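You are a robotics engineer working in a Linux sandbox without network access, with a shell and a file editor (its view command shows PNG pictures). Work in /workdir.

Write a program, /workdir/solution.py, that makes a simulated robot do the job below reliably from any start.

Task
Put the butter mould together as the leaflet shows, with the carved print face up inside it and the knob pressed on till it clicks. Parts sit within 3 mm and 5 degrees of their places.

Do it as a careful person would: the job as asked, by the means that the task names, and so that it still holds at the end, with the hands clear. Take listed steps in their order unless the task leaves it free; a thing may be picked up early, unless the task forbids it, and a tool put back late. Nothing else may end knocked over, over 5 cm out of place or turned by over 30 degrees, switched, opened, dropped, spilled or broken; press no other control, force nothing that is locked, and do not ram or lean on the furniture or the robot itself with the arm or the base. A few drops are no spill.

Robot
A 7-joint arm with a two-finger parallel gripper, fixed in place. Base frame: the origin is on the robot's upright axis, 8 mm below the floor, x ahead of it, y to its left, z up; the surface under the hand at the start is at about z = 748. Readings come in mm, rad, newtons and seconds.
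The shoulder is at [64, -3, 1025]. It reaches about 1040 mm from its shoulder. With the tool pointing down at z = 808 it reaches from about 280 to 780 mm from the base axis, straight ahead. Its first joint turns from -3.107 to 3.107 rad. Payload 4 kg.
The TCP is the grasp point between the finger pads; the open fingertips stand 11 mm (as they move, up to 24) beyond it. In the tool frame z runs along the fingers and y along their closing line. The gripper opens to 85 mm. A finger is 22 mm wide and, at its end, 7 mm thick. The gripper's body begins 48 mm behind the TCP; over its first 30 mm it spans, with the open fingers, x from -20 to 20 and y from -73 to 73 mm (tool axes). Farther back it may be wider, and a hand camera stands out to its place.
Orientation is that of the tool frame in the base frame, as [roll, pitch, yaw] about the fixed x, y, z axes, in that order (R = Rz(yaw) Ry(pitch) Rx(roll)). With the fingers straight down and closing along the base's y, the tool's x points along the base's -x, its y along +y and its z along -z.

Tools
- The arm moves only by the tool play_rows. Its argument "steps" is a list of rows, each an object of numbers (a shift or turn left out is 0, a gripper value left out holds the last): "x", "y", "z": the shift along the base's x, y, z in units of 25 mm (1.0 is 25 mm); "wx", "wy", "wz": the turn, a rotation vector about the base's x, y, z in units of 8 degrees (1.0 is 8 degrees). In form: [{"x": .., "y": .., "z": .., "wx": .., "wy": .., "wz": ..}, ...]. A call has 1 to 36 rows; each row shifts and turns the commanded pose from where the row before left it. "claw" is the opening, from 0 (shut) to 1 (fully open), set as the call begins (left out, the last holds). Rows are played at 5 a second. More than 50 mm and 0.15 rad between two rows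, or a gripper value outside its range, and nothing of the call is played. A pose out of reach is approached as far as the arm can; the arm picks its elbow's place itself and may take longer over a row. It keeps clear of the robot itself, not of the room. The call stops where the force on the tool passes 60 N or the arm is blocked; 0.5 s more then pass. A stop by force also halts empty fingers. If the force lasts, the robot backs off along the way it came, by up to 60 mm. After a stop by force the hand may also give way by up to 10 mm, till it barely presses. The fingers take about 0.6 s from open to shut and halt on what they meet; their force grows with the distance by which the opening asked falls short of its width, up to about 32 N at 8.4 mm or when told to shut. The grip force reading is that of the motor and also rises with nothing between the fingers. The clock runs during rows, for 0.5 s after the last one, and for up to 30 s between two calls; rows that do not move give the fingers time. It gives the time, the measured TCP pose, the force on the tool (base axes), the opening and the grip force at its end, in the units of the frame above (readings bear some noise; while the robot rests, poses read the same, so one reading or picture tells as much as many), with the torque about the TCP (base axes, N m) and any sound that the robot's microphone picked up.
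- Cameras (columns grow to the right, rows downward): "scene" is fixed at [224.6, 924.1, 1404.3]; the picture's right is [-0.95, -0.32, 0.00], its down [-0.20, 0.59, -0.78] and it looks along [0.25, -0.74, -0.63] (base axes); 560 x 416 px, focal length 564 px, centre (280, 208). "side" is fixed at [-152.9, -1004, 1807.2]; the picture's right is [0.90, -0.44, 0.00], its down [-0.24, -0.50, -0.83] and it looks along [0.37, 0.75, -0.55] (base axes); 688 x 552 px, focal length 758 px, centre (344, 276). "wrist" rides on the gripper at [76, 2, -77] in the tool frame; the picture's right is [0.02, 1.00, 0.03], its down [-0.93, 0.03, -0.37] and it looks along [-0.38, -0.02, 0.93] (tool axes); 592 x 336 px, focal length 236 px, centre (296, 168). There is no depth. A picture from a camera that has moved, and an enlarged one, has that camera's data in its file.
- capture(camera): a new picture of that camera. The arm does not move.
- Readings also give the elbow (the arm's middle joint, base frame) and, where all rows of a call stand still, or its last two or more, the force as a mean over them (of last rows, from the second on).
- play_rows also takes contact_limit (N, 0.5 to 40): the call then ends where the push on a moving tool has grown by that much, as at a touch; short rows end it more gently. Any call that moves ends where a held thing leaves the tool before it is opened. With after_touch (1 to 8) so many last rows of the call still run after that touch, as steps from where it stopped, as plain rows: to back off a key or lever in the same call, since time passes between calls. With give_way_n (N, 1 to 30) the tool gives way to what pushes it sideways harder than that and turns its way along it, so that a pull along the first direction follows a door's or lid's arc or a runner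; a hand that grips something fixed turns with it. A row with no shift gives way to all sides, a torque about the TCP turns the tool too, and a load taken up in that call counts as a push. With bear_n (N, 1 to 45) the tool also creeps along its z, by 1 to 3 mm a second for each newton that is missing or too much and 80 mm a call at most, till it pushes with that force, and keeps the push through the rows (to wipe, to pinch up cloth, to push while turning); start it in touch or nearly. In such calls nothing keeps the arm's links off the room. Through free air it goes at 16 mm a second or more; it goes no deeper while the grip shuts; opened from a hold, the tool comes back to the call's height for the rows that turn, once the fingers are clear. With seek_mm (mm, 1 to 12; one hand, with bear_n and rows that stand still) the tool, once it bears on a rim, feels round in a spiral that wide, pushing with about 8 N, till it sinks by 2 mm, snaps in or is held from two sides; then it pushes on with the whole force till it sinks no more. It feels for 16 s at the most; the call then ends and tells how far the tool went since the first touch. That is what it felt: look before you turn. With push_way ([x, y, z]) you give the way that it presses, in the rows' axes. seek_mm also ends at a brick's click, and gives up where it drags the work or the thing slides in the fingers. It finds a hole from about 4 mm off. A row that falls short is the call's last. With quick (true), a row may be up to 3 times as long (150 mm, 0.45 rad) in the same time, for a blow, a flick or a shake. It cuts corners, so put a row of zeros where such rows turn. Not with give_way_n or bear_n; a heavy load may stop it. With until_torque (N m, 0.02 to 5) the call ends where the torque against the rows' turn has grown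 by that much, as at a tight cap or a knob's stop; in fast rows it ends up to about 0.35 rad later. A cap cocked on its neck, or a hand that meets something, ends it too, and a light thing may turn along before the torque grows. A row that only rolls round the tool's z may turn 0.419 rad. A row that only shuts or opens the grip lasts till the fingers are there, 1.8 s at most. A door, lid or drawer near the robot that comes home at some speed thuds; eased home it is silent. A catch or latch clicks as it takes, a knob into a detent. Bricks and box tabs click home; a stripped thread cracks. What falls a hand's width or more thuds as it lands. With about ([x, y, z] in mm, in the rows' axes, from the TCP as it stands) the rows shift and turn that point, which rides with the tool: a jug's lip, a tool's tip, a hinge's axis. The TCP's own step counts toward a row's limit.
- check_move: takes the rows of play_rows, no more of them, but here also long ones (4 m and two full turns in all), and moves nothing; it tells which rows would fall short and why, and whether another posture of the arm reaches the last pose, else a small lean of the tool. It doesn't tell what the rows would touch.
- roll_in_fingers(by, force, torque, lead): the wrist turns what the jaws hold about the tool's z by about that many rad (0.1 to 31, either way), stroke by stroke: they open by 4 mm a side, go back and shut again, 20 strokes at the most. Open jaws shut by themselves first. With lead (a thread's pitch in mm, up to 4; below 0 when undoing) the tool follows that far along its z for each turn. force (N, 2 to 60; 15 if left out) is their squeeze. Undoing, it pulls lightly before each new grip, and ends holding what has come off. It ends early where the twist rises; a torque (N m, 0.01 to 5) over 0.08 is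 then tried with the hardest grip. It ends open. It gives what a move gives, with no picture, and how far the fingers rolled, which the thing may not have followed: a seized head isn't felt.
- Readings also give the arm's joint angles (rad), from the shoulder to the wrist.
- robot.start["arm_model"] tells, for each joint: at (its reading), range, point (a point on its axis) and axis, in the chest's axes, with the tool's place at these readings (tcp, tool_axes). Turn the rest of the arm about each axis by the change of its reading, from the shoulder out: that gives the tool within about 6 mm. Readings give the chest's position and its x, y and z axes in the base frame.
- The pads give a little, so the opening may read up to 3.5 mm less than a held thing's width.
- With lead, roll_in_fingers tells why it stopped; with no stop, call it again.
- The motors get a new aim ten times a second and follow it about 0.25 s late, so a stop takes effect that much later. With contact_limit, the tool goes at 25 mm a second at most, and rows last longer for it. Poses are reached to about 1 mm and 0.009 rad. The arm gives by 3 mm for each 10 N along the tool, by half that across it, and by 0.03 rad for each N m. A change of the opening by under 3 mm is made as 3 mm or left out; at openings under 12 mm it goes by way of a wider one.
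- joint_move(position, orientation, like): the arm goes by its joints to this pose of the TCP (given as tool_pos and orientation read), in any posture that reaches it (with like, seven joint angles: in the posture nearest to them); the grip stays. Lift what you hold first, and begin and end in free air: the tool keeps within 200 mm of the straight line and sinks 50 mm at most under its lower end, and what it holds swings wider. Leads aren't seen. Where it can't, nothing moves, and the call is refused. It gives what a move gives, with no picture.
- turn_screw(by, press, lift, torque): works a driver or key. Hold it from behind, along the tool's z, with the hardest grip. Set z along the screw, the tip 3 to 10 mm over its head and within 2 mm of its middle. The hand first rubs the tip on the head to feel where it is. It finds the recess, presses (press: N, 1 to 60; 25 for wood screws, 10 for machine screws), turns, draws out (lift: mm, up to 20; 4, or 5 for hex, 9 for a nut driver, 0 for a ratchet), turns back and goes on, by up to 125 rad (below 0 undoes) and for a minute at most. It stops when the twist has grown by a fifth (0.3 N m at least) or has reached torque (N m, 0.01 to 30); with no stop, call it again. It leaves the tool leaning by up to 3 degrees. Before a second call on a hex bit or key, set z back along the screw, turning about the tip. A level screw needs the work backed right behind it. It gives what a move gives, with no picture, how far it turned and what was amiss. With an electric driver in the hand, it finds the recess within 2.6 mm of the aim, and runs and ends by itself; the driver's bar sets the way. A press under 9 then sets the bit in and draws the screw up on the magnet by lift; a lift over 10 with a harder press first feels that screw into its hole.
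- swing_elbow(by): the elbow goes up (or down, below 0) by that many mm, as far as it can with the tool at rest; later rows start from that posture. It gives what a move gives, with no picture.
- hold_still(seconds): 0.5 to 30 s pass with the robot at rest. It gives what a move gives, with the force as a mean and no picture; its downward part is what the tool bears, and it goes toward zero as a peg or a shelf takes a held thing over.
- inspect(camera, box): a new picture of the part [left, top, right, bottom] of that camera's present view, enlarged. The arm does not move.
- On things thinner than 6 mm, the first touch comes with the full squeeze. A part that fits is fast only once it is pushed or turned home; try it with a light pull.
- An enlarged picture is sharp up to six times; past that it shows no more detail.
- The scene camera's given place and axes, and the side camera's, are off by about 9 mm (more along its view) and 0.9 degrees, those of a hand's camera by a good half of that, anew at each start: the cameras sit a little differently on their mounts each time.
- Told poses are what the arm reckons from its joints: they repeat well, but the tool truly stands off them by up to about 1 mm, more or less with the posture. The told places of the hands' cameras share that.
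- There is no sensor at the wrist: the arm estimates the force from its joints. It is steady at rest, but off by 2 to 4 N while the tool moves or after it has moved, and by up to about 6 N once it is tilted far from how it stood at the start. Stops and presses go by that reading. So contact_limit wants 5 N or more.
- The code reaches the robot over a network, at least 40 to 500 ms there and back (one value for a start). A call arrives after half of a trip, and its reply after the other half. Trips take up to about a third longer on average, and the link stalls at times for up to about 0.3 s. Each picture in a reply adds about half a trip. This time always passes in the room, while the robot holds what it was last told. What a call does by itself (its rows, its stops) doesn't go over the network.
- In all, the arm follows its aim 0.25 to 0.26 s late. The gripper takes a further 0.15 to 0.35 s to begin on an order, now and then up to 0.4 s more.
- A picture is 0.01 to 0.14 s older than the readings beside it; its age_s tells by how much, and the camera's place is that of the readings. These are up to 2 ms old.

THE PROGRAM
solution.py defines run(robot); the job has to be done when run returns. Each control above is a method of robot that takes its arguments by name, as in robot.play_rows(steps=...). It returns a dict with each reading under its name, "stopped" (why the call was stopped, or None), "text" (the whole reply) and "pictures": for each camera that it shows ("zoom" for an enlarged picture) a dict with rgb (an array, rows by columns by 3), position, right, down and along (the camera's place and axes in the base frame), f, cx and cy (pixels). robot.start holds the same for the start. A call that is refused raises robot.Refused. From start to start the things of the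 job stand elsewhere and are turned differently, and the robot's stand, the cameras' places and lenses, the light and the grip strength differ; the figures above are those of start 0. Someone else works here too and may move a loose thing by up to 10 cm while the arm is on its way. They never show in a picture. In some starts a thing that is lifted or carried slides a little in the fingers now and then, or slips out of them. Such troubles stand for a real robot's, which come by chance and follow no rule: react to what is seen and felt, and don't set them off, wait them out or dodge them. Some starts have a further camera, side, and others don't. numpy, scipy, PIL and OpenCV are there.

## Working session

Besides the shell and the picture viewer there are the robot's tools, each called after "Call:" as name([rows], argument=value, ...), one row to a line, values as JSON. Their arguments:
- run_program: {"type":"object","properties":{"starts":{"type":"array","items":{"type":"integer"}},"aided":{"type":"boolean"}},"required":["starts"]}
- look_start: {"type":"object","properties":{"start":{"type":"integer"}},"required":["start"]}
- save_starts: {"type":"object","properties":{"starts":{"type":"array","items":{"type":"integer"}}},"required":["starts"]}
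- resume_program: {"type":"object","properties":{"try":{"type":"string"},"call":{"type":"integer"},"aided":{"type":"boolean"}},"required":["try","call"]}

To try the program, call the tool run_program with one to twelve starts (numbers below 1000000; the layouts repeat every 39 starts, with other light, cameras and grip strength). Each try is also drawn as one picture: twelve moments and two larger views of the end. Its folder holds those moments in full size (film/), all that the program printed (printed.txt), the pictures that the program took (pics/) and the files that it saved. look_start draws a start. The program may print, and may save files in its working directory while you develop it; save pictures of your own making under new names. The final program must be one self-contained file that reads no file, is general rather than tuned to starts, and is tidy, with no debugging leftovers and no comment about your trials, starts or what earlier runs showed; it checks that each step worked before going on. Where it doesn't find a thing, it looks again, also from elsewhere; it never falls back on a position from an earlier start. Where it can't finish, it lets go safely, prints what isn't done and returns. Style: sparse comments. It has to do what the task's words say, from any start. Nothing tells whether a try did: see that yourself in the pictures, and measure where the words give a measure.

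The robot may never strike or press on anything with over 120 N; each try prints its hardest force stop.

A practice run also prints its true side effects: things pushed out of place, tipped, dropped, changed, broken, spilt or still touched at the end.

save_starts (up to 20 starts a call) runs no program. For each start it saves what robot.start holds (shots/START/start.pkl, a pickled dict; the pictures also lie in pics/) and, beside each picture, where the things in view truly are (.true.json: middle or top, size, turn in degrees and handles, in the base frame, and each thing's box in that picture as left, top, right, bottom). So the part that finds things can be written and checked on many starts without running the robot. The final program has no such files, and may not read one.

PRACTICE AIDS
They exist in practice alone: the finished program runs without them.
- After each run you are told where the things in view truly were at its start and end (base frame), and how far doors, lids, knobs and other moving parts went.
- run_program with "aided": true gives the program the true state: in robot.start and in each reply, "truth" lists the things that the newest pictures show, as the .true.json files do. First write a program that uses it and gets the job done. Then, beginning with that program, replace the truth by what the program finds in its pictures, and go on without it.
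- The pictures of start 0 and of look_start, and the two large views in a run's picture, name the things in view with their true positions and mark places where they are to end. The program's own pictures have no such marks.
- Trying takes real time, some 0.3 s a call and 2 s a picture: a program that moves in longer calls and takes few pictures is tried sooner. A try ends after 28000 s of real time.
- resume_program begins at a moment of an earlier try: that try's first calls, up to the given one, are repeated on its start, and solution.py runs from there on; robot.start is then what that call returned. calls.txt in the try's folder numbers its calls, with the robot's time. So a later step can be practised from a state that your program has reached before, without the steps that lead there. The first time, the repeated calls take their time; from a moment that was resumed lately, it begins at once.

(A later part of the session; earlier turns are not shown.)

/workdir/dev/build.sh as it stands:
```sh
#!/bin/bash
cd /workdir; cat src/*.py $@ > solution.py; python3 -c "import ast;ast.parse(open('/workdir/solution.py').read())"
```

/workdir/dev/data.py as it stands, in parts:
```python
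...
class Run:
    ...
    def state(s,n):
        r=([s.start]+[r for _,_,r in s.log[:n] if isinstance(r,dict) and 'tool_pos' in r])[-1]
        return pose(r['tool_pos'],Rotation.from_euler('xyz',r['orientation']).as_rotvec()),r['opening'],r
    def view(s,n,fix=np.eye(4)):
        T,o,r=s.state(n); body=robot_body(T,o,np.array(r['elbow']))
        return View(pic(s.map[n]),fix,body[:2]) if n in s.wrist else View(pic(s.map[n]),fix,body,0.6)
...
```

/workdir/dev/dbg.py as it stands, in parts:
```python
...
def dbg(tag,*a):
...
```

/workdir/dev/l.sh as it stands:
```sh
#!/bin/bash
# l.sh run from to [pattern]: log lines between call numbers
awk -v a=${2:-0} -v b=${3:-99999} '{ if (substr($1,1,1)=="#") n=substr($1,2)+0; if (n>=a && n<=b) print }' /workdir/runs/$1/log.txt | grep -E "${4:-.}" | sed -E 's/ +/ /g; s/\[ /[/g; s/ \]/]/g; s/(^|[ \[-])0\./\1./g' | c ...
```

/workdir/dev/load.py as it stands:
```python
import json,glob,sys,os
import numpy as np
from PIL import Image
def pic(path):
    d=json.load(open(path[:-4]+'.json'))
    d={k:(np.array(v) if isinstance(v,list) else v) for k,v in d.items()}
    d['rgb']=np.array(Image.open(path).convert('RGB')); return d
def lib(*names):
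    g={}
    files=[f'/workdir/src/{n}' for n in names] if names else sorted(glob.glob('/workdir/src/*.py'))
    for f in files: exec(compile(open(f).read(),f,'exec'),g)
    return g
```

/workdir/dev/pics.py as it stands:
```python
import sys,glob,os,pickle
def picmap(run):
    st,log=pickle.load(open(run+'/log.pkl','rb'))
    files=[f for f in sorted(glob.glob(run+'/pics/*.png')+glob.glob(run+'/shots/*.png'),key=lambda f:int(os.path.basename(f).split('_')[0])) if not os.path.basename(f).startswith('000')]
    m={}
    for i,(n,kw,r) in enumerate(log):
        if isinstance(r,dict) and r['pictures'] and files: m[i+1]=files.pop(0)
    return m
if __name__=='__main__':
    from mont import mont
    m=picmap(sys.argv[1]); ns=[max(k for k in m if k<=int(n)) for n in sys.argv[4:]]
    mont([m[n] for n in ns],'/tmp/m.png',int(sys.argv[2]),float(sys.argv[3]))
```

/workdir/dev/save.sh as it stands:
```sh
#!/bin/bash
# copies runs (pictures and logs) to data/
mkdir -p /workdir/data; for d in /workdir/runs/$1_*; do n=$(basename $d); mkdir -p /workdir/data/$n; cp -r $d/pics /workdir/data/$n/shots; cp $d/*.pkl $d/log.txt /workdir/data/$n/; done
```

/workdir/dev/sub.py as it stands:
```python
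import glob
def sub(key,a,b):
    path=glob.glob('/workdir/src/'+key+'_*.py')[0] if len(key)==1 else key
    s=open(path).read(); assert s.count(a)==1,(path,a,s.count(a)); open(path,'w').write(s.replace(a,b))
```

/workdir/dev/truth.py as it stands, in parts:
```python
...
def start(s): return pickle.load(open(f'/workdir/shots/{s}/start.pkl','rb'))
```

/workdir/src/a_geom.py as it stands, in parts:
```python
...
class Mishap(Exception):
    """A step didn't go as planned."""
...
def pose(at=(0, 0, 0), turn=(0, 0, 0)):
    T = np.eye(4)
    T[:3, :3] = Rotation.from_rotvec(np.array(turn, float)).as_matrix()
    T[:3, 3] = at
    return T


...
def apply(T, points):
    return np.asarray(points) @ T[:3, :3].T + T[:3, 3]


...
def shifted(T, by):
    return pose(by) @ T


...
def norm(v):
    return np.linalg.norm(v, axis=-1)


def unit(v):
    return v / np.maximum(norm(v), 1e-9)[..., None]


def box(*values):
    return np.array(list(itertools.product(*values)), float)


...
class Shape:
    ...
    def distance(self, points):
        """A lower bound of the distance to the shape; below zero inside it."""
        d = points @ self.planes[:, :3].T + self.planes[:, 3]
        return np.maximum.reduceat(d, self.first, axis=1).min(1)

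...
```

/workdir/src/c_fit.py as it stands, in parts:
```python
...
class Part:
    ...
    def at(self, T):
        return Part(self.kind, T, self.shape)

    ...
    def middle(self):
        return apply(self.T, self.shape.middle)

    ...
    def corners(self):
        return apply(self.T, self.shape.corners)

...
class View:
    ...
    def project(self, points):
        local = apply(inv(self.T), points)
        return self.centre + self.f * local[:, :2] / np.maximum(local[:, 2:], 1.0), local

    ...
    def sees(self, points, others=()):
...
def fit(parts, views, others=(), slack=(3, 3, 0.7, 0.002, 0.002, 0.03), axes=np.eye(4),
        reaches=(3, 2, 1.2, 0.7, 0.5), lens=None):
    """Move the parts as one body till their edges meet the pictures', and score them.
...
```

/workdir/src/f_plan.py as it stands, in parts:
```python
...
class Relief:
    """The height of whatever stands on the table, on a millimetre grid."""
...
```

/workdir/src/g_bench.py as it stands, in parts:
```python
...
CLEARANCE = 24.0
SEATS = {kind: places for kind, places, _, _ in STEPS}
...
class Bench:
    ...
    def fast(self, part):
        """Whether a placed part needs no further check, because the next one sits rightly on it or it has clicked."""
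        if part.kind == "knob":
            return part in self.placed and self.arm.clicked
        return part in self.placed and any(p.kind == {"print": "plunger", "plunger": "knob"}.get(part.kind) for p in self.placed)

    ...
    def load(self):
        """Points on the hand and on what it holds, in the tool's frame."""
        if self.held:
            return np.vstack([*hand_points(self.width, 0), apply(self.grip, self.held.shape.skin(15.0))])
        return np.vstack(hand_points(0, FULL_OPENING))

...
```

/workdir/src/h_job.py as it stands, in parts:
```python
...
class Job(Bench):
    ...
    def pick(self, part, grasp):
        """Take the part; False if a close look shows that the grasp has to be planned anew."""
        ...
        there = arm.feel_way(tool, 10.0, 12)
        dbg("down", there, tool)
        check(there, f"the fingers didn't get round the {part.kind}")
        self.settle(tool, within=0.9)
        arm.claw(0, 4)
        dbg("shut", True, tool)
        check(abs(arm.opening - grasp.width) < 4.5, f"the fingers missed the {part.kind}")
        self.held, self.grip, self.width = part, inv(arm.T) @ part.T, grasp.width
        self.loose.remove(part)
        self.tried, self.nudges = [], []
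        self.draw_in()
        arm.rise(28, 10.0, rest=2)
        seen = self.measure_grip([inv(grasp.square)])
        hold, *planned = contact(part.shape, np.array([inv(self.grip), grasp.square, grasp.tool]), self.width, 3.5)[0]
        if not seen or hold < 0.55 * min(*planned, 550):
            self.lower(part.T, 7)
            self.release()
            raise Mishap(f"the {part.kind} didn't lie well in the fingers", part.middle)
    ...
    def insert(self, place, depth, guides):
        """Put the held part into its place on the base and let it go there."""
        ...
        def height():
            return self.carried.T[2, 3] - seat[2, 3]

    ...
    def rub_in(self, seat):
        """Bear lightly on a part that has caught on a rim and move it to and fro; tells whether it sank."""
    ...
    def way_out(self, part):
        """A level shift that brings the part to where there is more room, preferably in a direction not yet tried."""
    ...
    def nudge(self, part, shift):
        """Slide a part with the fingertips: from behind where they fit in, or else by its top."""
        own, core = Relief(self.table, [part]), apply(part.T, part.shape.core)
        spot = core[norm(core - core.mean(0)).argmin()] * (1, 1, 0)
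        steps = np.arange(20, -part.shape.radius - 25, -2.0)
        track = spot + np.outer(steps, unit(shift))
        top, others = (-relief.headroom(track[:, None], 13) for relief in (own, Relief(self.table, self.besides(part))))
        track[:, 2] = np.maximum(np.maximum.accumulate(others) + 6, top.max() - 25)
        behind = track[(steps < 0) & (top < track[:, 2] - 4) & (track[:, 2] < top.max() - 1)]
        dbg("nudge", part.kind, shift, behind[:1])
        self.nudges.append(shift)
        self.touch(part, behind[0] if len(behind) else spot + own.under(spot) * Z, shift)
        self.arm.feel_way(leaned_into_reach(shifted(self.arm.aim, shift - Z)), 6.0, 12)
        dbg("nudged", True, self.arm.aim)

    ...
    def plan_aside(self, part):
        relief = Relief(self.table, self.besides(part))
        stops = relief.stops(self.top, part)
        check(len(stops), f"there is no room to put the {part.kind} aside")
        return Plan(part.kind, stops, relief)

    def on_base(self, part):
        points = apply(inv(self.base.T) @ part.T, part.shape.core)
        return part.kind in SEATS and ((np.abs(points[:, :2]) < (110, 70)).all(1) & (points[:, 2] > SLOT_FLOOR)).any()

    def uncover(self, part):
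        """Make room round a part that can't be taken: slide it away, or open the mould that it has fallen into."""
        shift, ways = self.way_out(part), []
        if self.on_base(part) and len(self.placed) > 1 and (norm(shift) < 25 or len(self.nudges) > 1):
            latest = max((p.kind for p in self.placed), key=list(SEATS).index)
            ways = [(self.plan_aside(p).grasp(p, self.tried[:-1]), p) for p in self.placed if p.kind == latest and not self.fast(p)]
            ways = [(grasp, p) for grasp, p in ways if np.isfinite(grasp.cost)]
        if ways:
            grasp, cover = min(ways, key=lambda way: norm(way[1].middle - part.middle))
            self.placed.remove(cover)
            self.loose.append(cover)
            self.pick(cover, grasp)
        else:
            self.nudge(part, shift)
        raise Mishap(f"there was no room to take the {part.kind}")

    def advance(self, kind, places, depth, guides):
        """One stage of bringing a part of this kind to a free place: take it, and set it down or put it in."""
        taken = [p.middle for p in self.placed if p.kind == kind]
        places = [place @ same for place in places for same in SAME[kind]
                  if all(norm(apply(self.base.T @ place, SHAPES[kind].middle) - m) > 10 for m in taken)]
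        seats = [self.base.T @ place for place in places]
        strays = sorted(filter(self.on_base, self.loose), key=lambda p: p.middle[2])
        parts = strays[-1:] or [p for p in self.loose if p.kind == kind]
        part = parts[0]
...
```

View /tmp/m.png

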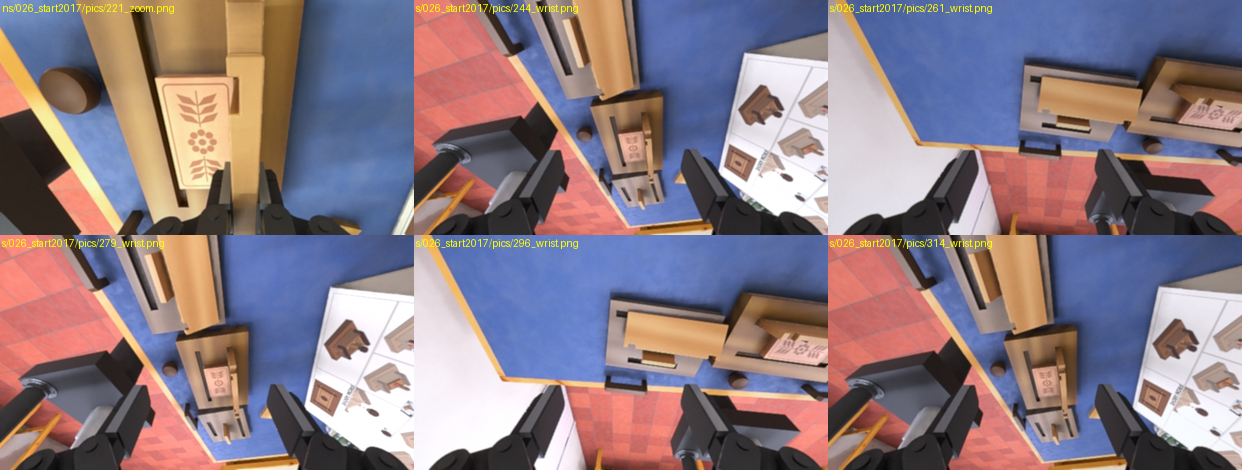

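```bash
cd /workdir && python3 - <<'EOF'
s=open('src/h_job.py').read()
a=s.index('    def uncover(self'); b=s.index('    def advance')
s=s[:a]+'''    def uncover(self, part):
        """Make room round a part that can't be taken: slide it away, or take away a part that hems it in."""
        shift, core = self.way_out(part), apply(part.T, part.shape.core)
        covers = [p for p in self.loose if p is not part and p.kind in SEATS and p.distance(core).min() < 30]
        if self.on_base(part) and self.placed:
            latest = max((p.kind for p in self.placed), key=list(SEATS).index)
            covers += [p for p in self.placed if p.kind == latest and not self.fast(p)]
        for cover in sorted(covers, key=lambda p: p.distance(core).min()) if norm(shift) < 25 or len(self.nudges) > 1 else ():
            grasp = self.plan_aside(cover).grasp(cover, self.tried[:-1])
            if np.isfinite(grasp.cost):
                self.pick(cover, grasp)
                break
        else:
            self.nudge(part, shift)
        raise Mishap(f"there was no room to take the {part.kind}", part.middle)

'''+s[b:]
s=s.replace("        self.loose.remove(part)\n        self.tried,","        (self.loose if part in self.loose else self.placed).remove(part)\n        self.tried,")
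s=s.replace("shifted(self.arm.aim, shift - Z)), 6.0, 12)","shifted(self.arm.aim, shift + 6 * unit(shift) - Z)), 6.0, 12)")
open('src/h_job.py','w').write(s)
EOF
cat > dev/bias.py <<'EOF'

_locate=Job.locate_mould
_bias={}
def _biased(self,guides):
    rng=_bias.setdefault('r',np.random.default_rng(int(abs(self.arm.robot.start['pictures']['wrist']['rgb'].sum()))))
    a=rng.random()*6.28
    b=_bias.setdefault(len(self.placed),2.2*np.array([np.cos(a),np.sin(a),0]))
    dbg('BIAS',self.held.kind,b,0)
    return _locate(self,guides)@pose(b)
Job.locate_mould=_biased
EOF
dev/build.sh dev/dbg.py dev/wrap.py dev/bias.py
```

```text
(no output)
```

Call:
run_program(starts=[2022,2023,2024,2025])

```text
start 2022: the program ran to its end; ended at 787 s after 508 calls; force stops 0; side effects: none; picture: runs/027_start2022/film.png
truly, at the start (base frame, mm): mould base middle [509.0, 90.0, 771.0], turned -99.0 degrees; carved print middle [678.0, 259.0, 757.0], turned 176.0 degrees; side board middle [562.0, 348.0, 793.0], turned 83.0 degrees; end board middle [507.0, 355.0, 788.0], turned 83.0 degrees; dark yoke middle [412.0, 420.0, 772.0], turned 80.0 degrees; side board middle [551.0, -195.0, 793.0], turned -98.0 degrees; end board middle [496.0, -188.0, 788.0], turned 83.0 degrees; dark yoke middle [380.0, 34.0, 772.0], turned -111.0 degrees; butter plunger middle [678.0, -158.0, 792.0], turned -48.0 degrees; plunger knob middle [690.0, -20.0, 765.0], turned -88.0 degrees; draining block middle [507.0, 355.0, 760.0], turned -97.0 degrees
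truly, at the end (base frame, mm): mould base middle [509.0, 90.0, 771.0], turned -99.0 degrees; carved print middle [510.0, 91.0, 793.0], turned -99.0 degrees; side board middle [545.0, 84.0, 810.0], turned 81.0 degrees; end board middle [500.0, 30.0, 815.0], turned -9.0 degrees; dark yoke middle [497.0, 10.0, 836.0], turned -9.0 degrees; side board middle [474.0, 96.0, 810.0], turned -99.0 degrees; end board middle [520.0, 150.0, 815.0], turned -9.0 degrees; dark yoke middle [523.0, 170.0, 836.0], turned 171.0 degrees; butter plunger middle [511.0, 91.0, 844.0], turned -99.0 degrees; plunger knob middle [511.0, 91.0, 893.0], turned -77.0 degrees; draining block middle [496.0, -188.0, 760.0], turned -98.0 degrees
Looking again: the side board didn't lie well in the fingers.
#71 149s MISHAP
#241 380s travel FAIL [ -14.  -233.   -39.7] [ 0.036  0.015 -1.072] STOP F [0.7, 0.7, -1.4] op 0.0 [('stopped in row 6', 'the held thing left the tool
Looking again: the end board slipped out of the fingers.
#241 380s MISHAP
The butter mould is assembled and the knob has clicked.
cpu 87 s

start 2023: the program ran to its end; ended at 591 s after 375 calls; force stops 0; side effects: none; picture: runs/027_start2023/film.png
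truly, at the start (base frame, mm): mould base middle [418.0, 245.0, 760.0], turned -93.0 degrees; carved print middle [625.0, 446.0, 746.0], turned 67.0 degrees; side board middle [476.0, 560.0, 782.0], turned 102.0 degrees; end board middle [422.0, 549.0, 777.0], turned 102.0 degrees; dark yoke middle [303.0, 367.0, 762.0], turned -97.0 degrees; side board middle [554.0, -13.0, 782.0], turned -77.0 degrees; end board middle [500.0, -25.0, 777.0], turned 103.0 degrees; dark yoke middle [348.0, -29.0, 762.0], turned -76.0 degrees; butter plunger middle [653.0, 43.0, 782.0], turned -53.0 degrees; plunger knob middle [583.0, 559.0, 754.0], turned -6.0 degrees; draining block middle [422.0, 549.0, 749.0], turned -78.0 degrees
truly, at the end (base frame, mm): mould base middle [418.0, 245.0, 760.0], turned -92.0 degrees; carved print middle [418.0, 246.0, 782.0], turned 88.0 degrees; side board middle [382.0, 247.0, 799.0], turned -92.0 degrees; end board middle [416.0, 184.0, 804.0], turned -2.0 degrees; dark yoke middle [415.0, 164.0, 826.0], turned 178.0 degrees; side board middle [455.0, 244.0, 799.0], turned 88.0 degrees; end board middle [421.0, 306.0, 804.0], turned 178.0 degrees; dark yoke middle [422.0, 326.0, 826.0], turned -2.0 degrees; butter plunger middle [419.0, 245.0, 834.0], turned -92.0 degrees; plunger knob middle [419.0, 245.0, 883.0], turned -39.0 degrees; draining block middle [422.0, 549.0, 749.0], turned -78.0 degrees
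The butter mould is assembled and the knob has clicked.
cpu 64 s

start 2024: the program ran to its end; ended at 1427 s after 769 calls; force stops 0; side effects: none; picture: runs/027_start2024/film.png
truly, at the start (base frame, mm): mould base middle [511.0, 195.0, 760.0], turned -96.0 degrees; carved print middle [663.0, 458.0, 746.0], turned 31.0 degrees; side board middle [507.0, 512.0, 782.0], turned 107.0 degrees; end board middle [455.0, 496.0, 777.0], turned 107.0 degrees; dark yoke middle [330.0, 505.0, 762.0], turned -70.0 degrees; side board middle [565.0, -84.0, 782.0], turned -80.0 degrees; end board middle [511.0, -94.0, 777.0], turned 100.0 degrees; dark yoke middle [658.0, -123.0, 762.0], turned 22.0 degrees; butter plunger middle [643.0, 170.0, 782.0], turned -92.0 degrees; plunger knob middle [361.0, 140.0, 754.0], turned 14.0 degrees; draining block middle [511.0, -94.0, 749.0], turned -80.0 degrees
truly, at the end (base frame, mm): mould base middle [511.0, 195.0, 760.0], turned -96.0 degrees; carved print middle [511.0, 196.0, 782.0], turned 84.0 degrees; side board middle [547.0, 191.0, 799.0], turned 84.0 degrees; end board middle [505.0, 134.0, 804.0], turned -6.0 degrees; dark yoke middle [519.0, 275.0, 826.0], turned 174.0 degrees; side board middle [475.0, 198.0, 799.0], turned -96.0 degrees; end board middle [518.0, 256.0, 804.0], turned 174.0 degrees; dark yoke middle [503.0, 114.0, 826.0], turned -6.0 degrees; butter plunger middle [511.0, 196.0, 834.0], turned -96.0 degrees; plunger knob middle [511.0, 196.0, 882.0], turned -34.0 degrees; draining block middle [455.0, 496.0, 749.0], turned -73.0 degrees
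Looking again: the end board doesn't go into its place.
#192 371s MISHAP
Looking again: the end board doesn't go into its place.
#288 547s MISHAP
Looking again: the end board doesn't go into its place.
#392 739s MISHAP
Looking again: the end board doesn't go into its place.
#488 916s MISHAP
The butter mould is assembled and the knob has clicked.
cpu 113 s

start 2025: the program ran to its end; ended at 618 s after 407 calls; force stops 0; side effects: none; picture: runs/027_start2025/film.png
truly, at the start (base frame, mm): mould base middle [516.0, 18.0, 770.0], turned -75.0 degrees; carved print middle [698.0, 91.0, 756.0], turned -108.0 degrees; side board middle [558.0, 292.0, 792.0], turned 65.0 degrees; end board middle [508.0, 316.0, 787.0], turned 65.0 degrees; dark yoke middle [458.0, 339.0, 780.0], turned 65.0 degrees; side board middle [524.0, -265.0, 792.0], turned -77.0 degrees; end board middle [470.0, -277.0, 787.0], turned 103.0 degrees; dark yoke middle [359.0, -291.0, 755.0], turned 102.0 degrees; butter plunger middle [662.0, -128.0, 791.0], turned -120.0 degrees; plunger knob middle [382.0, 13.0, 764.0], turned 112.0 degrees; draining block middle [470.0, -277.0, 759.0], turned -77.0 degrees; draining block middle [508.0, 316.0, 759.0], turned -115.0 degrees
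truly, at the end (base frame, mm): mould base middle [516.0, 18.0, 770.0], turned -75.0 degrees; carved print middle [516.0, 19.0, 792.0], turned 105.0 degrees; side board middle [481.0, 9.0, 809.0], turned -75.0 degrees; end board middle [500.0, 77.0, 814.0], turned 15.0 degrees; dark yoke middle [495.0, 96.0, 835.0], turned 15.0 degrees; side board middle [551.0, 27.0, 809.0], turned 105.0 degrees; end board middle [532.0, -41.0, 814.0], turned -165.0 degrees; dark yoke middle [537.0, -61.0, 835.0], turned -165.0 degrees; butter plunger middle [517.0, 17.0, 843.0], turned -75.0 degrees; plunger knob middle [517.0, 17.0, 892.0], turned -180.0 degrees; draining block middle [470.0, -277.0, 759.0], turned -77.0 degrees
The butter mould is assembled and the knob has clicked.
cpu 117 s
```

```bash
cd /workdir && dev/save.sh 027; cat > dev/ins.py <<'EOF'
import re,sys,glob,numpy as np
for f in sorted(glob.glob(f'/workdir/data/{sys.argv[1]}*/log.txt')):
    print('==',f.split('/')[-2]); out=''; on=False; rub=0
    for l in open(f):
        v=[np.array(x.split(),float) for x in re.findall(r'\[([-\d. e]+)\]',l)]
        t=l.split()
        if t[0][0]!='#':
            if on: print(out,'MISHAP'); out=''; on=False
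            continue
        if t[2]!='rub' and rub: out+=f' rub{rub}'; rub=0
        if t[2]=='look': kind=' '.join(t[3:5]).split('[')[0]
        if t[2]=='BIAS' and not on: out=f'{t[0]} {kind} {v[0][:2].round(1)}'; on=True
        if t[2]=='mould':
            if not on: out=f'{t[0]} {kind}'; on=True
            out+=' |'
        if not on: continue
        if t[2]=='height': out+=f' h{float(t[3]):.0f}'+(f'/d{np.linalg.norm(v[0]):.0f}' if np.linalg.norm(v[0])>1.5 else '')
        if t[2]=='rub': rub+=1
        if t[2]=='placed':
            if len(sys.argv)<3 or 'rub' in out or '/d' in out: print(out)
            on=False
EOF
python3 dev/ins.py 027
```

```text
== 027_start2022
#42 print  [0.7 2.1] | h7 rub3
#96 side board [-2.2  0.1] | h5/d4
#130 side board [-1.5  1.6] | h11 rub8
#163 end board [ 0.3 -2.2] | h62 rub10 | h60 rub10 | h57 rub1 h55
#305 end board [ 0.7 -2.1] | h60 rub10 | h54
#354 yoke  [ 2.2 -0.3] | h10 rub10
#394 yoke  [ 1.4 -1.7] | h9 rub10
#434 plunger  [-0.2 -2.2] | h44 rub10 | h38
#476 knob  [0.8 2.1] |
== 027_start2023
#39 print  [2.  0.9] | h8 rub10
#78 side board [ 1.2 -1.9] | h10 rub4
#108 side board [-0.4  2.2] | h10 rub8
#146 end board [-2.  -0.8] | h61 rub10 | h54
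#192 end board [ 1.7 -1.3] | h59 rub10 | h60 rub10 | h54
#258 yoke  [0.1 2.2] | h24/d9 h8 rub3
#299 yoke  [-0.5 -2.1] |
#319 plunger  [-1.8 -1.3] | h38
#347 knob  [-1. -2.] |
== 027_start2024
#39 print  [1.3 1.7] |
#63 side board [-2.   0.8] | h5/d5
#91 side board [2.2 0.2] | h5/d5
#128 end board [2.2 0.3] | h62 rub10 | h62 rub10 | h61 MISHAP
#224 end board [2.2 0.3] | h62 rub10 | h62 rub10 | h61 MISHAP
#321 end board [2.2 0.3] | h61 rub10 | h61 rub10 | h60 MISHAP
#425 end board [2.2 0.3] | h61 rub10 | h62 rub10 | h61 MISHAP
#520 end board [2.2 0.3] | h62 rub10 | h61 rub10 | h54
#595 end board [-1.4 -1.7] | h60 rub10 | h61 rub10 | h54
#662 yoke  [-1.3  1.8] |
#685 yoke  [-2. -1.] |
#710 plunger  [-1.4  1.7] | h39
#736 knob  [ 2.2 -0.4] |
== 027_start2025
#42 print  [ 2.2 -0.4] |
#64 side board [-0.8  2. ] | h11 rub7
#101 side board [-2.1  0.5] | h4/d3 h3 rub2
#140 end board [2. 1.] | h62 rub4 h54
#173 end board [-0.1 -2.2] | h59/d2 rub10 | h54
#221 yoke  [-0.2 -2.2] |
#281 yoke  [2.1 0.8] | h9 rub10 | h7/d4 h9 rub7
#348 plunger  [0.3 2.2] | h37/d2
#371 knob  [-0.  -2.2] | h9 rub2
```

```bash
cd /workdir && python3 - <<'EOF'
import sys,re; sys.path.insert(0,'dev')
from sub import sub
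sub('h','''            elif norm(dip) > 2.5 and stage:
                break
            elif height() < stage - 0.5:
                stage = 0
            elif not self.rub_in(seat):
''','''            elif norm(dip) <= 2.5 and height() < stage - 0.5:
                stage = 0
            elif stage or not self.rub_in(seat):
''')
sub('h','for aside in (0, 1, -1):','for aside in sorted(box((0, 1.8, -1.8), (0, 1.7, -1.7), (0,)), key=norm):')
sub('h','place @ pose(aside * Y)','place @ pose(aside)')
EOF
dev/build.sh dev/dbg.py dev/wrap.py dev/bias.py; W=150 dev/l.sh 027_start2022 56 90 | grep -vE 'way round|reviewed'
```

```text
#58 126s placed print [-.173 -.095 -.677 .002 .012 -.007] .95
#61 131s look side board [-.234 .612 -.699 -. -. -.] .86 lean .45 .37
#63 138s down [-.4 -.5 -.3] [.002 -.002 .007] F [.0, -.2, -.9] op 25.6 
#63 138s settled [-.402 -.513 -.303 .002 -.002 .007] 0
#64 139s shut [-.5 -.5 -.1] [.002 -.002 .007] F [.1, .0, -.9] op 12.0 
#67 141s rival .45 .88
#67 141s inhand [-.594 -.673 26.097 .005 -. -.004] .88 [228.]
#68 143s lower [.9 -.8 .2] [.001 .003 .004] F [-1.1, -.4, 2.4] op 12.0 
Looking again: the side board didn't lie well in the fingers.
#71 149s MISHAP
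#84 173s tracked [-.233 .312 -.082 -. . -.001] .91 114.45
#84 173s known 1 placed; missing []
#87 181s look side board [-.405 .412 -.434 -.001 -. -.001] .86 lean .23 .37
#89 187s down [.1 .9 -.1] [-.003 -.002 .003] F [-.9, .4, -1.3] op 25.6 
#89 187s settled [.07 .855 -.13 -.003 -.002 .003] 0
#90 189s shut [.1 .8 .1] [-.003 -.002 .003] F [-1.1, -.1, -.8] op 12.0 
```

Call:
run_program(starts=[2024,2026,2027,2028])

```text
start 2024: the program ran to its end; ended at 658 s after 343 calls; force stops 0; side effects: none; picture: runs/028_start2024/film.png
truly, at the start (base frame, mm): mould base middle [511.0, 195.0, 760.0], turned -96.0 degrees; carved print middle [663.0, 458.0, 746.0], turned 31.0 degrees; side board middle [507.0, 512.0, 782.0], turned 107.0 degrees; end board middle [455.0, 496.0, 777.0], turned 107.0 degrees; dark yoke middle [330.0, 505.0, 762.0], turned -70.0 degrees; side board middle [565.0, -84.0, 782.0], turned -80.0 degrees; end board middle [511.0, -94.0, 777.0], turned 100.0 degrees; dark yoke middle [658.0, -123.0, 762.0], turned 22.0 degrees; butter plunger middle [643.0, 170.0, 782.0], turned -92.0 degrees; plunger knob middle [361.0, 140.0, 754.0], turned 14.0 degrees; draining block middle [511.0, -94.0, 749.0], turned -80.0 degrees
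truly, at the end (base frame, mm): mould base middle [511.0, 195.0, 760.0], turned -96.0 degrees; carved print middle [511.0, 195.0, 782.0], turned 84.0 degrees; side board middle [547.0, 192.0, 799.0], turned 84.0 degrees; end board middle [505.0, 134.0, 804.0], turned -6.0 degrees; dark yoke middle [519.0, 276.0, 826.0], turned 174.0 degrees; side board middle [475.0, 199.0, 799.0], turned -96.0 degrees; end board middle [517.0, 256.0, 804.0], turned 174.0 degrees; dark yoke middle [503.0, 115.0, 826.0], turned -6.0 degrees; butter plunger middle [513.0, 197.0, 834.0], turned -96.0 degrees; plunger knob middle [513.0, 197.0, 882.0], turned -33.0 degrees; draining block middle [511.0, -94.0, 749.0], turned -80.0 degrees
The butter mould is assembled and the knob has clicked.
cpu 64 s

start 2026: the program ran to its end; ended at 613 s after 387 calls; force stops 0; side effects: none; picture: runs/028_start2026/film.png
truly, at the start (base frame, mm): mould base middle [474.0, 146.0, 765.0], turned -71.0 degrees; carved print middle [667.0, 183.0, 751.0], turned -172.0 degrees; side board middle [422.0, -138.0, 787.0], turned -89.0 degrees; end board middle [477.0, -137.0, 782.0], turned -89.0 degrees; dark yoke middle [350.0, 435.0, 766.0], turned 76.0 degrees; side board middle [468.0, 429.0, 787.0], turned 113.0 degrees; end board middle [518.0, 450.0, 782.0], turned -67.0 degrees; dark yoke middle [569.0, 472.0, 775.0], turned -67.0 degrees; butter plunger middle [690.0, 21.0, 786.0], turned 121.0 degrees; plunger knob middle [374.0, 27.0, 759.0], turned -14.0 degrees; draining block middle [518.0, 450.0, 754.0], turned 113.0 degrees
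truly, at the end (base frame, mm): mould base middle [474.0, 146.0, 765.0], turned -71.0 degrees; carved print middle [475.0, 145.0, 787.0], turned -71.0 degrees; side board middle [440.0, 134.0, 804.0], turned -71.0 degrees; end board middle [455.0, 204.0, 809.0], turned 19.0 degrees; dark yoke middle [500.0, 70.0, 830.0], turned 19.0 degrees; side board middle [508.0, 158.0, 804.0], turned 109.0 degrees; end board middle [494.0, 88.0, 809.0], turned -161.0 degrees; dark yoke middle [448.0, 223.0, 830.0], turned -161.0 degrees; butter plunger middle [473.0, 147.0, 838.0], turned 109.0 degrees; plunger knob middle [473.0, 147.0, 887.0], turned 33.0 degrees; draining block middle [518.0, 450.0, 754.0], turned 113.0 degrees
The butter mould is assembled and the knob has clicked.
cpu 73 s

start 2027: the program ran to its end; ended at 737 s after 396 calls; force stops 0; side effects: none; picture: runs/028_start2027/film.png
truly, at the start (base frame, mm): mould base middle [466.0, 267.0, 763.0], turned -93.0 degrees; carved print middle [672.0, 369.0, 749.0], turned -98.0 degrees; side board middle [569.0, 573.0, 785.0], turned 102.0 degrees; end board middle [515.0, 561.0, 780.0], turned 102.0 degrees; dark yoke middle [389.0, 479.0, 765.0], turned 70.0 degrees; side board middle [665.0, -33.0, 785.0], turned -91.0 degrees; end board middle [610.0, -32.0, 780.0], turned 89.0 degrees; dark yoke middle [412.0, 67.0, 765.0], turned -143.0 degrees; butter plunger middle [655.0, 165.0, 785.0], turned 0.0 degrees; plunger knob middle [682.0, 272.0, 757.0], turned 164.0 degrees
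truly, at the end (base frame, mm): mould base middle [466.0, 267.0, 763.0], turned -93.0 degrees; carved print middle [465.0, 267.0, 785.0], turned -93.0 degrees; side board middle [430.0, 269.0, 802.0], turned -93.0 degrees; end board middle [470.0, 328.0, 807.0], turned -3.0 degrees; dark yoke middle [462.0, 186.0, 829.0], turned -3.0 degrees; side board middle [502.0, 265.0, 802.0], turned 87.0 degrees; end board middle [463.0, 206.0, 807.0], turned 177.0 degrees; dark yoke middle [471.0, 348.0, 829.0], turned 177.0 degrees; butter plunger middle [467.0, 268.0, 837.0], turned 87.0 degrees; plunger knob middle [467.0, 268.0, 885.0], turned 161.0 degrees; draining block middle [515.0, 561.0, 752.0], turned -78.0 degrees
#39 112s travel FAIL [-0.3 -0.4  0.3] [-0.007 -0.003 -0.002] STOP F [1.3, 0.1, 1.2] op 46.8 [('stopped in row 12', 'the held thing left the tool; the 
Looking again: the print slipped out of the fingers.
#39 112s MISHAP
Looking again: the yoke didn't lie well in the fingers.
#286 534s MISHAP
The butter mould is assembled and the knob has clicked.
cpu 73 s

start 2028: the program ran to its end; ended at 1147 s after 675 calls; force stops 0; side effects: none; picture: runs/028_start2028/film.png
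truly, at the start (base frame, mm): mould base middle [458.0, 288.0, 770.0], turned 7.0 degrees; carved print middle [686.0, 369.0, 756.0], turned 127.0 degrees; side board middle [571.0, 528.0, 792.0], turned 98.0 degrees; end board middle [517.0, 521.0, 787.0], turned -84.0 degrees; dark yoke middle [389.0, 458.0, 771.0], turned 99.0 degrees; side board middle [522.0, -85.0, 792.0], turned -87.0 degrees; end board middle [467.0, -87.0, 787.0], turned 93.0 degrees; dark yoke middle [491.0, 144.0, 771.0], turned -11.0 degrees; butter plunger middle [634.0, -4.0, 791.0], turned -96.0 degrees; plunger knob middle [708.0, 152.0, 764.0], turned 163.0 degrees; draining block middle [517.0, 521.0, 759.0], turned -82.0 degrees
truly, at the end (base frame, mm): mould base middle [458.0, 288.0, 770.0], turned 7.0 degrees; carved print middle [458.0, 288.0, 792.0], turned -173.0 degrees; side board middle [454.0, 324.0, 809.0], turned -173.0 degrees; end board middle [398.0, 281.0, 814.0], turned -83.0 degrees; dark yoke middle [378.0, 278.0, 836.0], turned 97.0 degrees; side board middle [463.0, 253.0, 809.0], turned 7.0 degrees; end board middle [519.0, 296.0, 814.0], turned -83.0 degrees; dark yoke middle [539.0, 299.0, 836.0], turned 97.0 degrees; butter plunger middle [459.0, 290.0, 843.0], turned 7.0 degrees; plunger knob middle [459.0, 290.0, 892.0], turned -157.0 degrees; draining block middle [517.0, 521.0, 759.0], turned -82.0 degrees
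Looking again: the end board doesn't go into its place.
#282 439s MISHAP
Looking again: the end board has shifted too far in the fingers.
#317 516s MISHAP
Looking again: the yoke isn't where it was.
#461 752s MISHAP
Looking again: there was no room to take the yoke.
#507 841s MISHAP
The butter mould is assembled and the knob has clicked.
cpu 134 s
```

```bash
cd /workdir && dev/save.sh 028; python3 dev/ins.py 028 | grep -E '==|\|.*\||/d'; W=150 dev/l.sh 028_start2028 455 600 'nudge|touch|level|tilted|upright|look|goal|reviewed yoke|Looking|inhand' | head -40; python3 dev/pics.py runs/028_start2028 3 0.7 460 461 480 495 505 520
```

```text
== 028_start2024
#64 side board [-2.   0.8] | h5/d4
#114 end board [2.2 0.3] | h61 | h61 | h54
#187 yoke  [-2.1 -0.6] | h8 rub10 |
#230 yoke  [-2.2  0.4] | h9 rub10 |
== 028_start2026
#137 end board [-1.5 -1.6] | h60 | h60/d2 | h54
#182 end board [-1.9  1.1] | h62 | h62 | h55
#236 yoke  [-1.5  1.7] | h9 rub10 | h8 rub8
== 028_start2027
#138 side board [1.9 1.2] | h5/d4 h5/d4
#201 end board [2.1 0.7] | h61 | h61 | h54
== 028_start2028
#141 end board [-0.2  2.2] | h58 | h59 | h59 | h55
#201 end board [0.7 2.1] | h59 | h59 | h59 | h59 | h59 | h59 | h59 | h59 | h59 MISHAP
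#382 end board [0.7 2.1] | h60 | h61 | h60 | h60 | h60 | h60 | h54
#606 plunger  [ 0.7 -2.1] | h42/d3 h39
#461 752s look yoke [-4.401 16.165 .099 -.001 -. .205] .17 lean .14 .52
Looking again: the yoke isn't where it was.
#474 781s reviewed yoke [-2.686 1.108 .029 -. -. .024] .17 119.38
#474 781s upright yoke [458. 513. 779.] .38
#474 781s level yoke [488. 176. 755.] .86 [. -1. .001]
#477 790s look yoke [.488 -.327 -.433 -. -.002 -.004] .83 lean .26 .53
#486 804s inhand [-.493 .123 .157 .001 -.019 .001] .88 [216.]
#486 804s goal 0 4 .04 [. -. 1.] [377.383 277.399 810.717]
#489 809s inhand [.549 .214 -.902 .002 .012 -.002] .82 [288.]
#503 829s nudge yoke [-35.355 -35.355 .] []
#506 838s touch [.4 -.1 -.1] [.002 -.001 .001] F [-2.9, -.8, 5.0] op .0 
#507 841s nudged [2. 1.7 3.7] [.002 -.005 .002] F [2.0, 3.9, 6.7] op .0 
Looking again: there was no room to take the yoke.
#520 869s reviewed yoke [-.149 .502 .487 -.001 .006 .002] .89 90.73
#520 869s reviewed yoke [.175 3.425 -.15 -. . .019] .19 113.31
#520 869s upright yoke [459. 512. 779.] .41
#520 869s level yoke [448. 138. 755.] .89 [-. -1. -.001]
#526 887s look yoke [-.188 -.246 .015 . . .004] .82 lean 29.79 13.72
#534 902s inhand [-.328 .103 .082 .003 .001 .003] .86 [156.]
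#534 902s goal 264 2 12.26 [1. . .] [691.75 -210.352 804.417]
#541 917s inhand [1.344 -.086 4.194 -.006 .042 -.] .8 [72.]
#555 945s look yoke [-.247 -.371 -.257 -. -.001 -.003] .9 lean 52.41 4.94
#561 956s inhand [.014 -.102 -.39 .002 .004 .002] .88 [120.]
#561 956s goal 0 2 1.24 [. -. 1.] [538.286 298.218 810.717]
#568 968s inhand [-.288 -.316 -.402 . -.004 .001] .86 [156.]
#579 982s inhand [-.195 .011 .169 .002 .002 -.001] .83 [156.]
#596 1012s look plunger [-.628 .267 -.004 -.002 .001 .] .81 lean 7.39 .78
```

View /tmp/m.png

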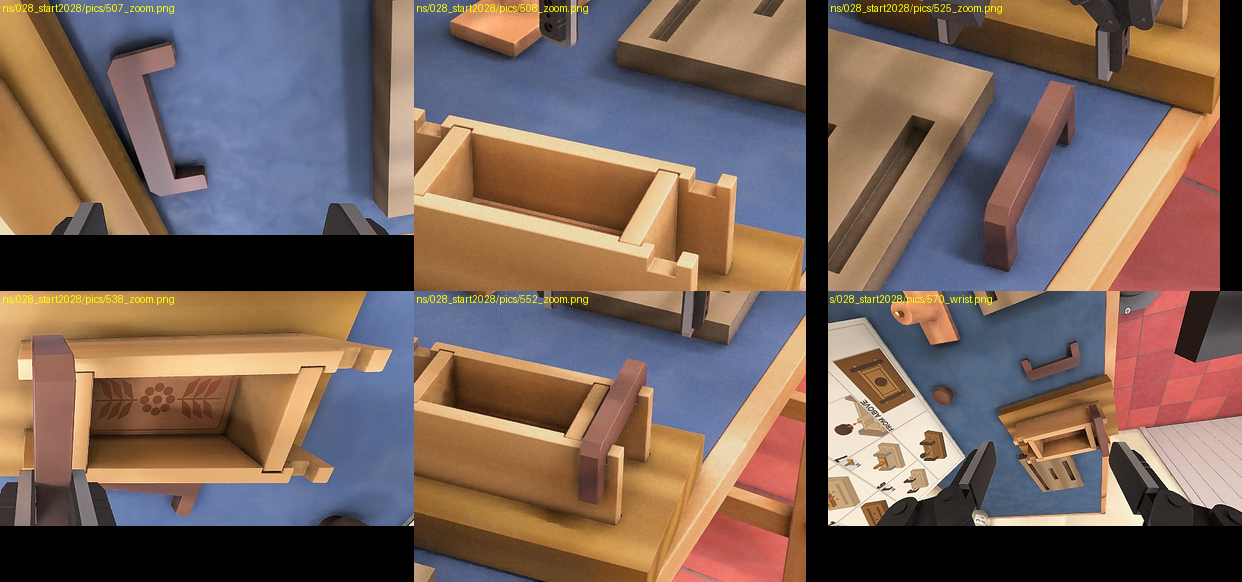

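```bash
cd /workdir && W=150 dev/l.sh 028_start2028 280 382 | grep -vE 'way round|reviewed (side|print|block)|low side|MISHAP' | head -40; python3 - <<'EOF'
import json,glob,collections,numpy as np
S=collections.defaultdict(dict)
for f in glob.glob('/workdir/shots/*/pics/*.true.json')+glob.glob('/workdir/shots/*/*.true.json'):
    d=json.load(open(f)); d=d if isinstance(d,list) else d.get('things',d)
    for t in d: S[t['name']][f.split('/')[3]]=t['centre']
for k,v in S.items():
    a=np.array(list(v.values())); r=np.hypot(a[:,0]-60,a[:,1]); print(k,len(a),r.min().round(),r.max().round())
EOF
```

```text
#281 436s inhand [.481 .025 -.015 . .004 .001] .78 [864.]
#281 436s height 58.92 57.0 [.034 -.191 .]
Looking again: the end board doesn't go into its place.
#285 450s inhand [.247 -.268 -1.063 -.002 -.003 .004] .73 [864.]
#289 456s settled [.299 .173 8.687 .003 -.003 .002] 3
#291 459s lower [.6 -.6 .8] [.004 .001 .002] STOP F [-1.9, -1.1, .1] op 12.0 
#303 487s tracked [.166 .013 -.113 -. . .003] .95 101.21
#303 487s reviewed end board [.046 .405 -.284 -.006 -.013 -.006] .96 41.92
#303 487s known 4 placed; missing []
#307 498s look end board [-.937 -.241 .101 . -.001 .008] .74 lean .11 .27
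#309 505s down [-. .4 -.6] [.001 .002 -.006] F [-.5, .1, 1.0] op 26.0 
#309 505s settled [-.032 .379 -.636 .001 .002 -.006] 0
#310 507s shut [-. .4 -.3] [.001 .002 -.006] F [-.4, -.2, 1.2] op 12.0 
#313 509s inhand [.015 -.085 -.401 -.001 -.006 .007] .74 [864.]
#313 509s goal 1 4 .05 [-. . 1.] [518.436 295.272 783.717]
#316 516s rival .28 .73
#316 516s inhand [-46.157 -.142 -3.301 . -1.053 -.001] .73 [480.]
#316 516s BIAS end board [.674 2.094 .] 0
#317 516s tracked [-.634 3.928 -.127 . . .] .55 12.45
#317 516s mould [-.418 3.927 -.207 . . .] .68 [-1. -.306 -.556 -. -. .002] .71
Looking again: the end board has shifted too far in the fingers.
#320 528s inhand [.486 .007 -.231 -.001 -.026 .004] .73 [516.]
#321 531s settled [-.004 -.035 8.518 .006 . .004] 0
#323 534s lower [.1 -.6 .3] [.004 .002 .003] F [-4.5, 1.0, 6.9] op 12.0 
#335 564s tracked [.075 -.015 -.342 . . .] .93 101.38
#335 564s reviewed end board [.017 .764 -.05 -. -.01 .002] .96 45.01
#335 564s known 4 placed; missing []
#341 581s look end board [-.161 -.185 .146 -.001 -. .004] .76 lean 33.68 8.52
#343 588s down [.1 .9 .7] [.004 -.007 -.001] F [-1.9, -1.6, -.8] op 25.6 
#344 590s settled [.313 .207 .029 -. .001 -.001] 1
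#345 592s shut [.2 .3 .] [-. .001 -.001] F [-2.0, -2.1, .4] op 12.0 
#348 593s rival .73 .79
#348 593s inhand [-.454 -.301 .091 -.001 .005 .002] .79 [792.]
#348 593s goal 151 4 6.85 [. . 1.] [660. -170. 747.717]
#357 614s inhand [1.033 -.036 -.241 .001 -.007 -.] .75 [768.]
#362 622s settled [.165 .11 7.172 .002 -.003 -.] 4
#364 625s lower [.1 -. .2] [.001 -.003 .001] F [-2.3, 1.2, 5.7] op 12.0 
#372 638s look end board [-.507 .392 -.087 .001 . .018] .73 lean .26 .33
#374 645s down [-.6 -.2 -.2] [.003 .001 -.006] F [-1.7, .2, 1.2] op 26.8 
#374 645s settled [-.61 -.228 -.153 .003 .001 -.006] 0
mould base 59 402.0 594.0
carved print 59 593.0 811.0
side board 59 449.0 629.0
end board 59 398.0 643.0
dark yoke 59 271.0 698.0
butter plunger 59 515.0 729.0
plunger knob 59 277.0 766.0
draining block 55 398.0 722.0
leaflet 8 770.0 871.0
```

```bash
cd /workdir && python3 - <<'EOF'
import sys; sys.path.insert(0,'dev')
from data import *
r=Run('028_start2028')
scene=[k for k in r.keep if k[1]=='review'][1]
fix=scene[-1]
y=[Part(*p) for p in scene[2] if p[0]=='yoke' and p[1][1,3]<200][0]
print(y.middle,y.corners[:,2].max())
for n in r.wrist:
    if 20<n<462:
        v=r.view(n,fix); uv,l=v.project(y.middle[None])
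        if v.sees(y.middle[None])[0]:
            c=y.at(y.T); fit([c],[v],[Part(*p) for p in scene[2] if p[0] in('base','side board')]); print(n,round(c.score,2),round(c.shown),end=' | ')
print()
for n in range(310,318):
    nm,kw,rep=r.log[n-1]
    if nm=='play_rows':
        p=np.array(r.state(n-1)[0][:3,3])+np.cumsum([[row.get(k,0)*25 for k in 'xyz'] for row in kw['steps']],0)
        print(n,p.round().astype(int).tolist(),rep.get('heard'))
EOF
```

```text
[491.216 143.728 770.89 ] 794.4360332784673
22 0.91 20 | 37 0.87 18 | 39 0.93 25 | 63 0.9 23 | 75 0.89 30 | 77 0.91 25 | 86 0.87 30 | 101 0.91 29 | 114 0.85 20 | 116 0.88 20 | 128 0.92 26 | 188 0.87 20 | 298 0.9 30 | 300 0.89 30 | 303 0.92 30 | 329 0.04 30 | 331 0.08 29 | 333 0.05 30 | 457 0.1 17 | 460 0.01 24 | 
310 [[600, -290, 796], [600, -290, 796], [600, -290, 796], [600, -290, 796]] None
311 [[600, -290, 806], [600, -290, 815], [600, -290, 824], [600, -290, 824], [600, -290, 824]] None
314 [[595, -261, 842], [591, -232, 842], [587, -203, 842], [583, -173, 842], [579, -144, 842], [575, -115, 842], [571, -86, 842], [567, -56, 842], [563, -27, 842], [559, 2, 842], [555, 31, 842], [551, 61, 866], [547, 90, 866], [543, 119, 866], [539, 149, 866], [537, 163, 891], [535, 178, 916], [531, 207, 916], [526, 236, 916], [522, 266, 916], [518, 295, 916], [518, 295, 914], [518, 295, 914], [518, 295, 914]] None
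```

```bash
cd /workdir && python3 - <<'EOF'
import re,glob,numpy as np
for f in sorted(glob.glob('/workdir/data/02*/log.txt')):
    prev=''
    for l in open(f):
        t=l.split()
        if t[0][0]!='#' or t[2] in('rival','low','way'): continue
        if t[2]=='look': kind=' '.join(t[3:5]).split('[')[0]
        if t[2]=='inhand':
            v=np.array(re.findall(r'\[([-\d. e+]+)\]',l)[0].split(),float)
            if np.linalg.norm(v[:3])>6 and prev not in('lower','rub'): print(f.split('/')[-2],t[0],kind,prev,v[[0,2]].round(),v[4].round(2),l.split(']')[1].split()[0])
        prev=t[2]
EOF
```

```text
020_start2 #170 end board shut [-1. 18.] -0.03 0.88
020_start2 #173 end board goal [0. 6.] -0.02 0.74
020_start21 #87 side board goal [2. 9.] 0.02 0.91
020_start21 #164 end board shut [ 2. 27.] 0.0 0.88
021_start13 #164 yoke  goal [0. 6.] 0.01 0.84
021_start7 #56 side board shut [ 0. 18.] -0.0 0.92
022_start1011 #39 print  goal [-0.  7.] -0.0 0.96
022_start1011 #191 yoke  shut [-41.   2.] -0.47 0.7
022_start1011 #195 yoke  goal [12.  8.] 0.38 0.86
023_start2006 #190 yoke  goal [-24.  19.] -0.03 0.85
023_start2008 #44 print  MISHAP [-7. -3.] -0.09 0.63
023_start2008 #90 print  shut [ 2. -8.] -0.02 0.6
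023_start2008 #223 print  shut [-1. -8.] -0.03 0.58
024_start2004 #467 end board shut [ 0. 25.] -0.0 0.88
024_start2009 #589 print  goal [-0. 10.] -0.0 0.95
024_start2011 #152 end board goal [-1.  9.] -0.01 0.83
024_start2013 #38 print  goal [0. 7.] 0.0 0.93
024_start2014 #535 yoke  goal [0. 6.] 0.0 0.86
025_start2014 #39 print  goal [0. 9.] 0.02 0.89
025_start2014 #147 side board draw [-4.  6.] 0.0 0.96
025_start2015 #206 side board goal [1. 7.] 0.01 0.85
025_start2015 #234 side board goal [4. 6.] -0.0 0.88
025_start2016 #155 end board shut [ 0. 17.] 0.0 0.88
026_start2019 #367 knob  MISHAP [-22. -22.] -0.91 0.48
027_start2022 #67 side board shut [-1. 26.] -0.0 0.88
027_start2022 #240 end board shut [-1. 15.] -0.04 0.84
028_start2026 #102 side board shut [-0. 21.] -0.0 0.85
028_start2027 #331 plunger  goal [1. 8.] -0.01 0.83
028_start2028 #76 side board goal [-0.  7.] -0.0 0.89
028_start2028 #316 end board goal [-46.  -3.] -1.05 0.73
028_start2028 #382 end board goal [-0. 10.] -0.01 0.77
```

```bash
cd /workdir && python3 - <<'EOF'
import sys,re; sys.path.insert(0,'dev')
from sub import sub
sub('g','''        relief, load, floor = Relief(self.table, self.scene), self.load(), self.table + (0 if self.held else 125)
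''','''        relief, load = Relief(self.table, self.scene), self.load()
        clearance, floor = (38, self.table) if self.held else (24, self.table + 125)
''')
sub('g','max(CLEARANCE - relief','max(clearance - relief')
sub('g','CLEARANCE = 24.0\n','')
import glob,cv2,numpy as np
fs=[f'/workdir/shots/{i}/pics/000_side.png' for i in range(39)]
ims=[cv2.resize(cv2.imread(f)[120:460,150:650],(300,204),interpolation=cv2.INTER_AREA) for f in fs if glob.glob(f)][:20]
print(len(ims))
ims+= [0*ims[0]]*(20-len(ims))
cv2.imwrite('/tmp/m.png',np.vstack([np.hstack(ims[i:i+5]) for i in range(0,20,5)]))
EOF
```

```text
20
```

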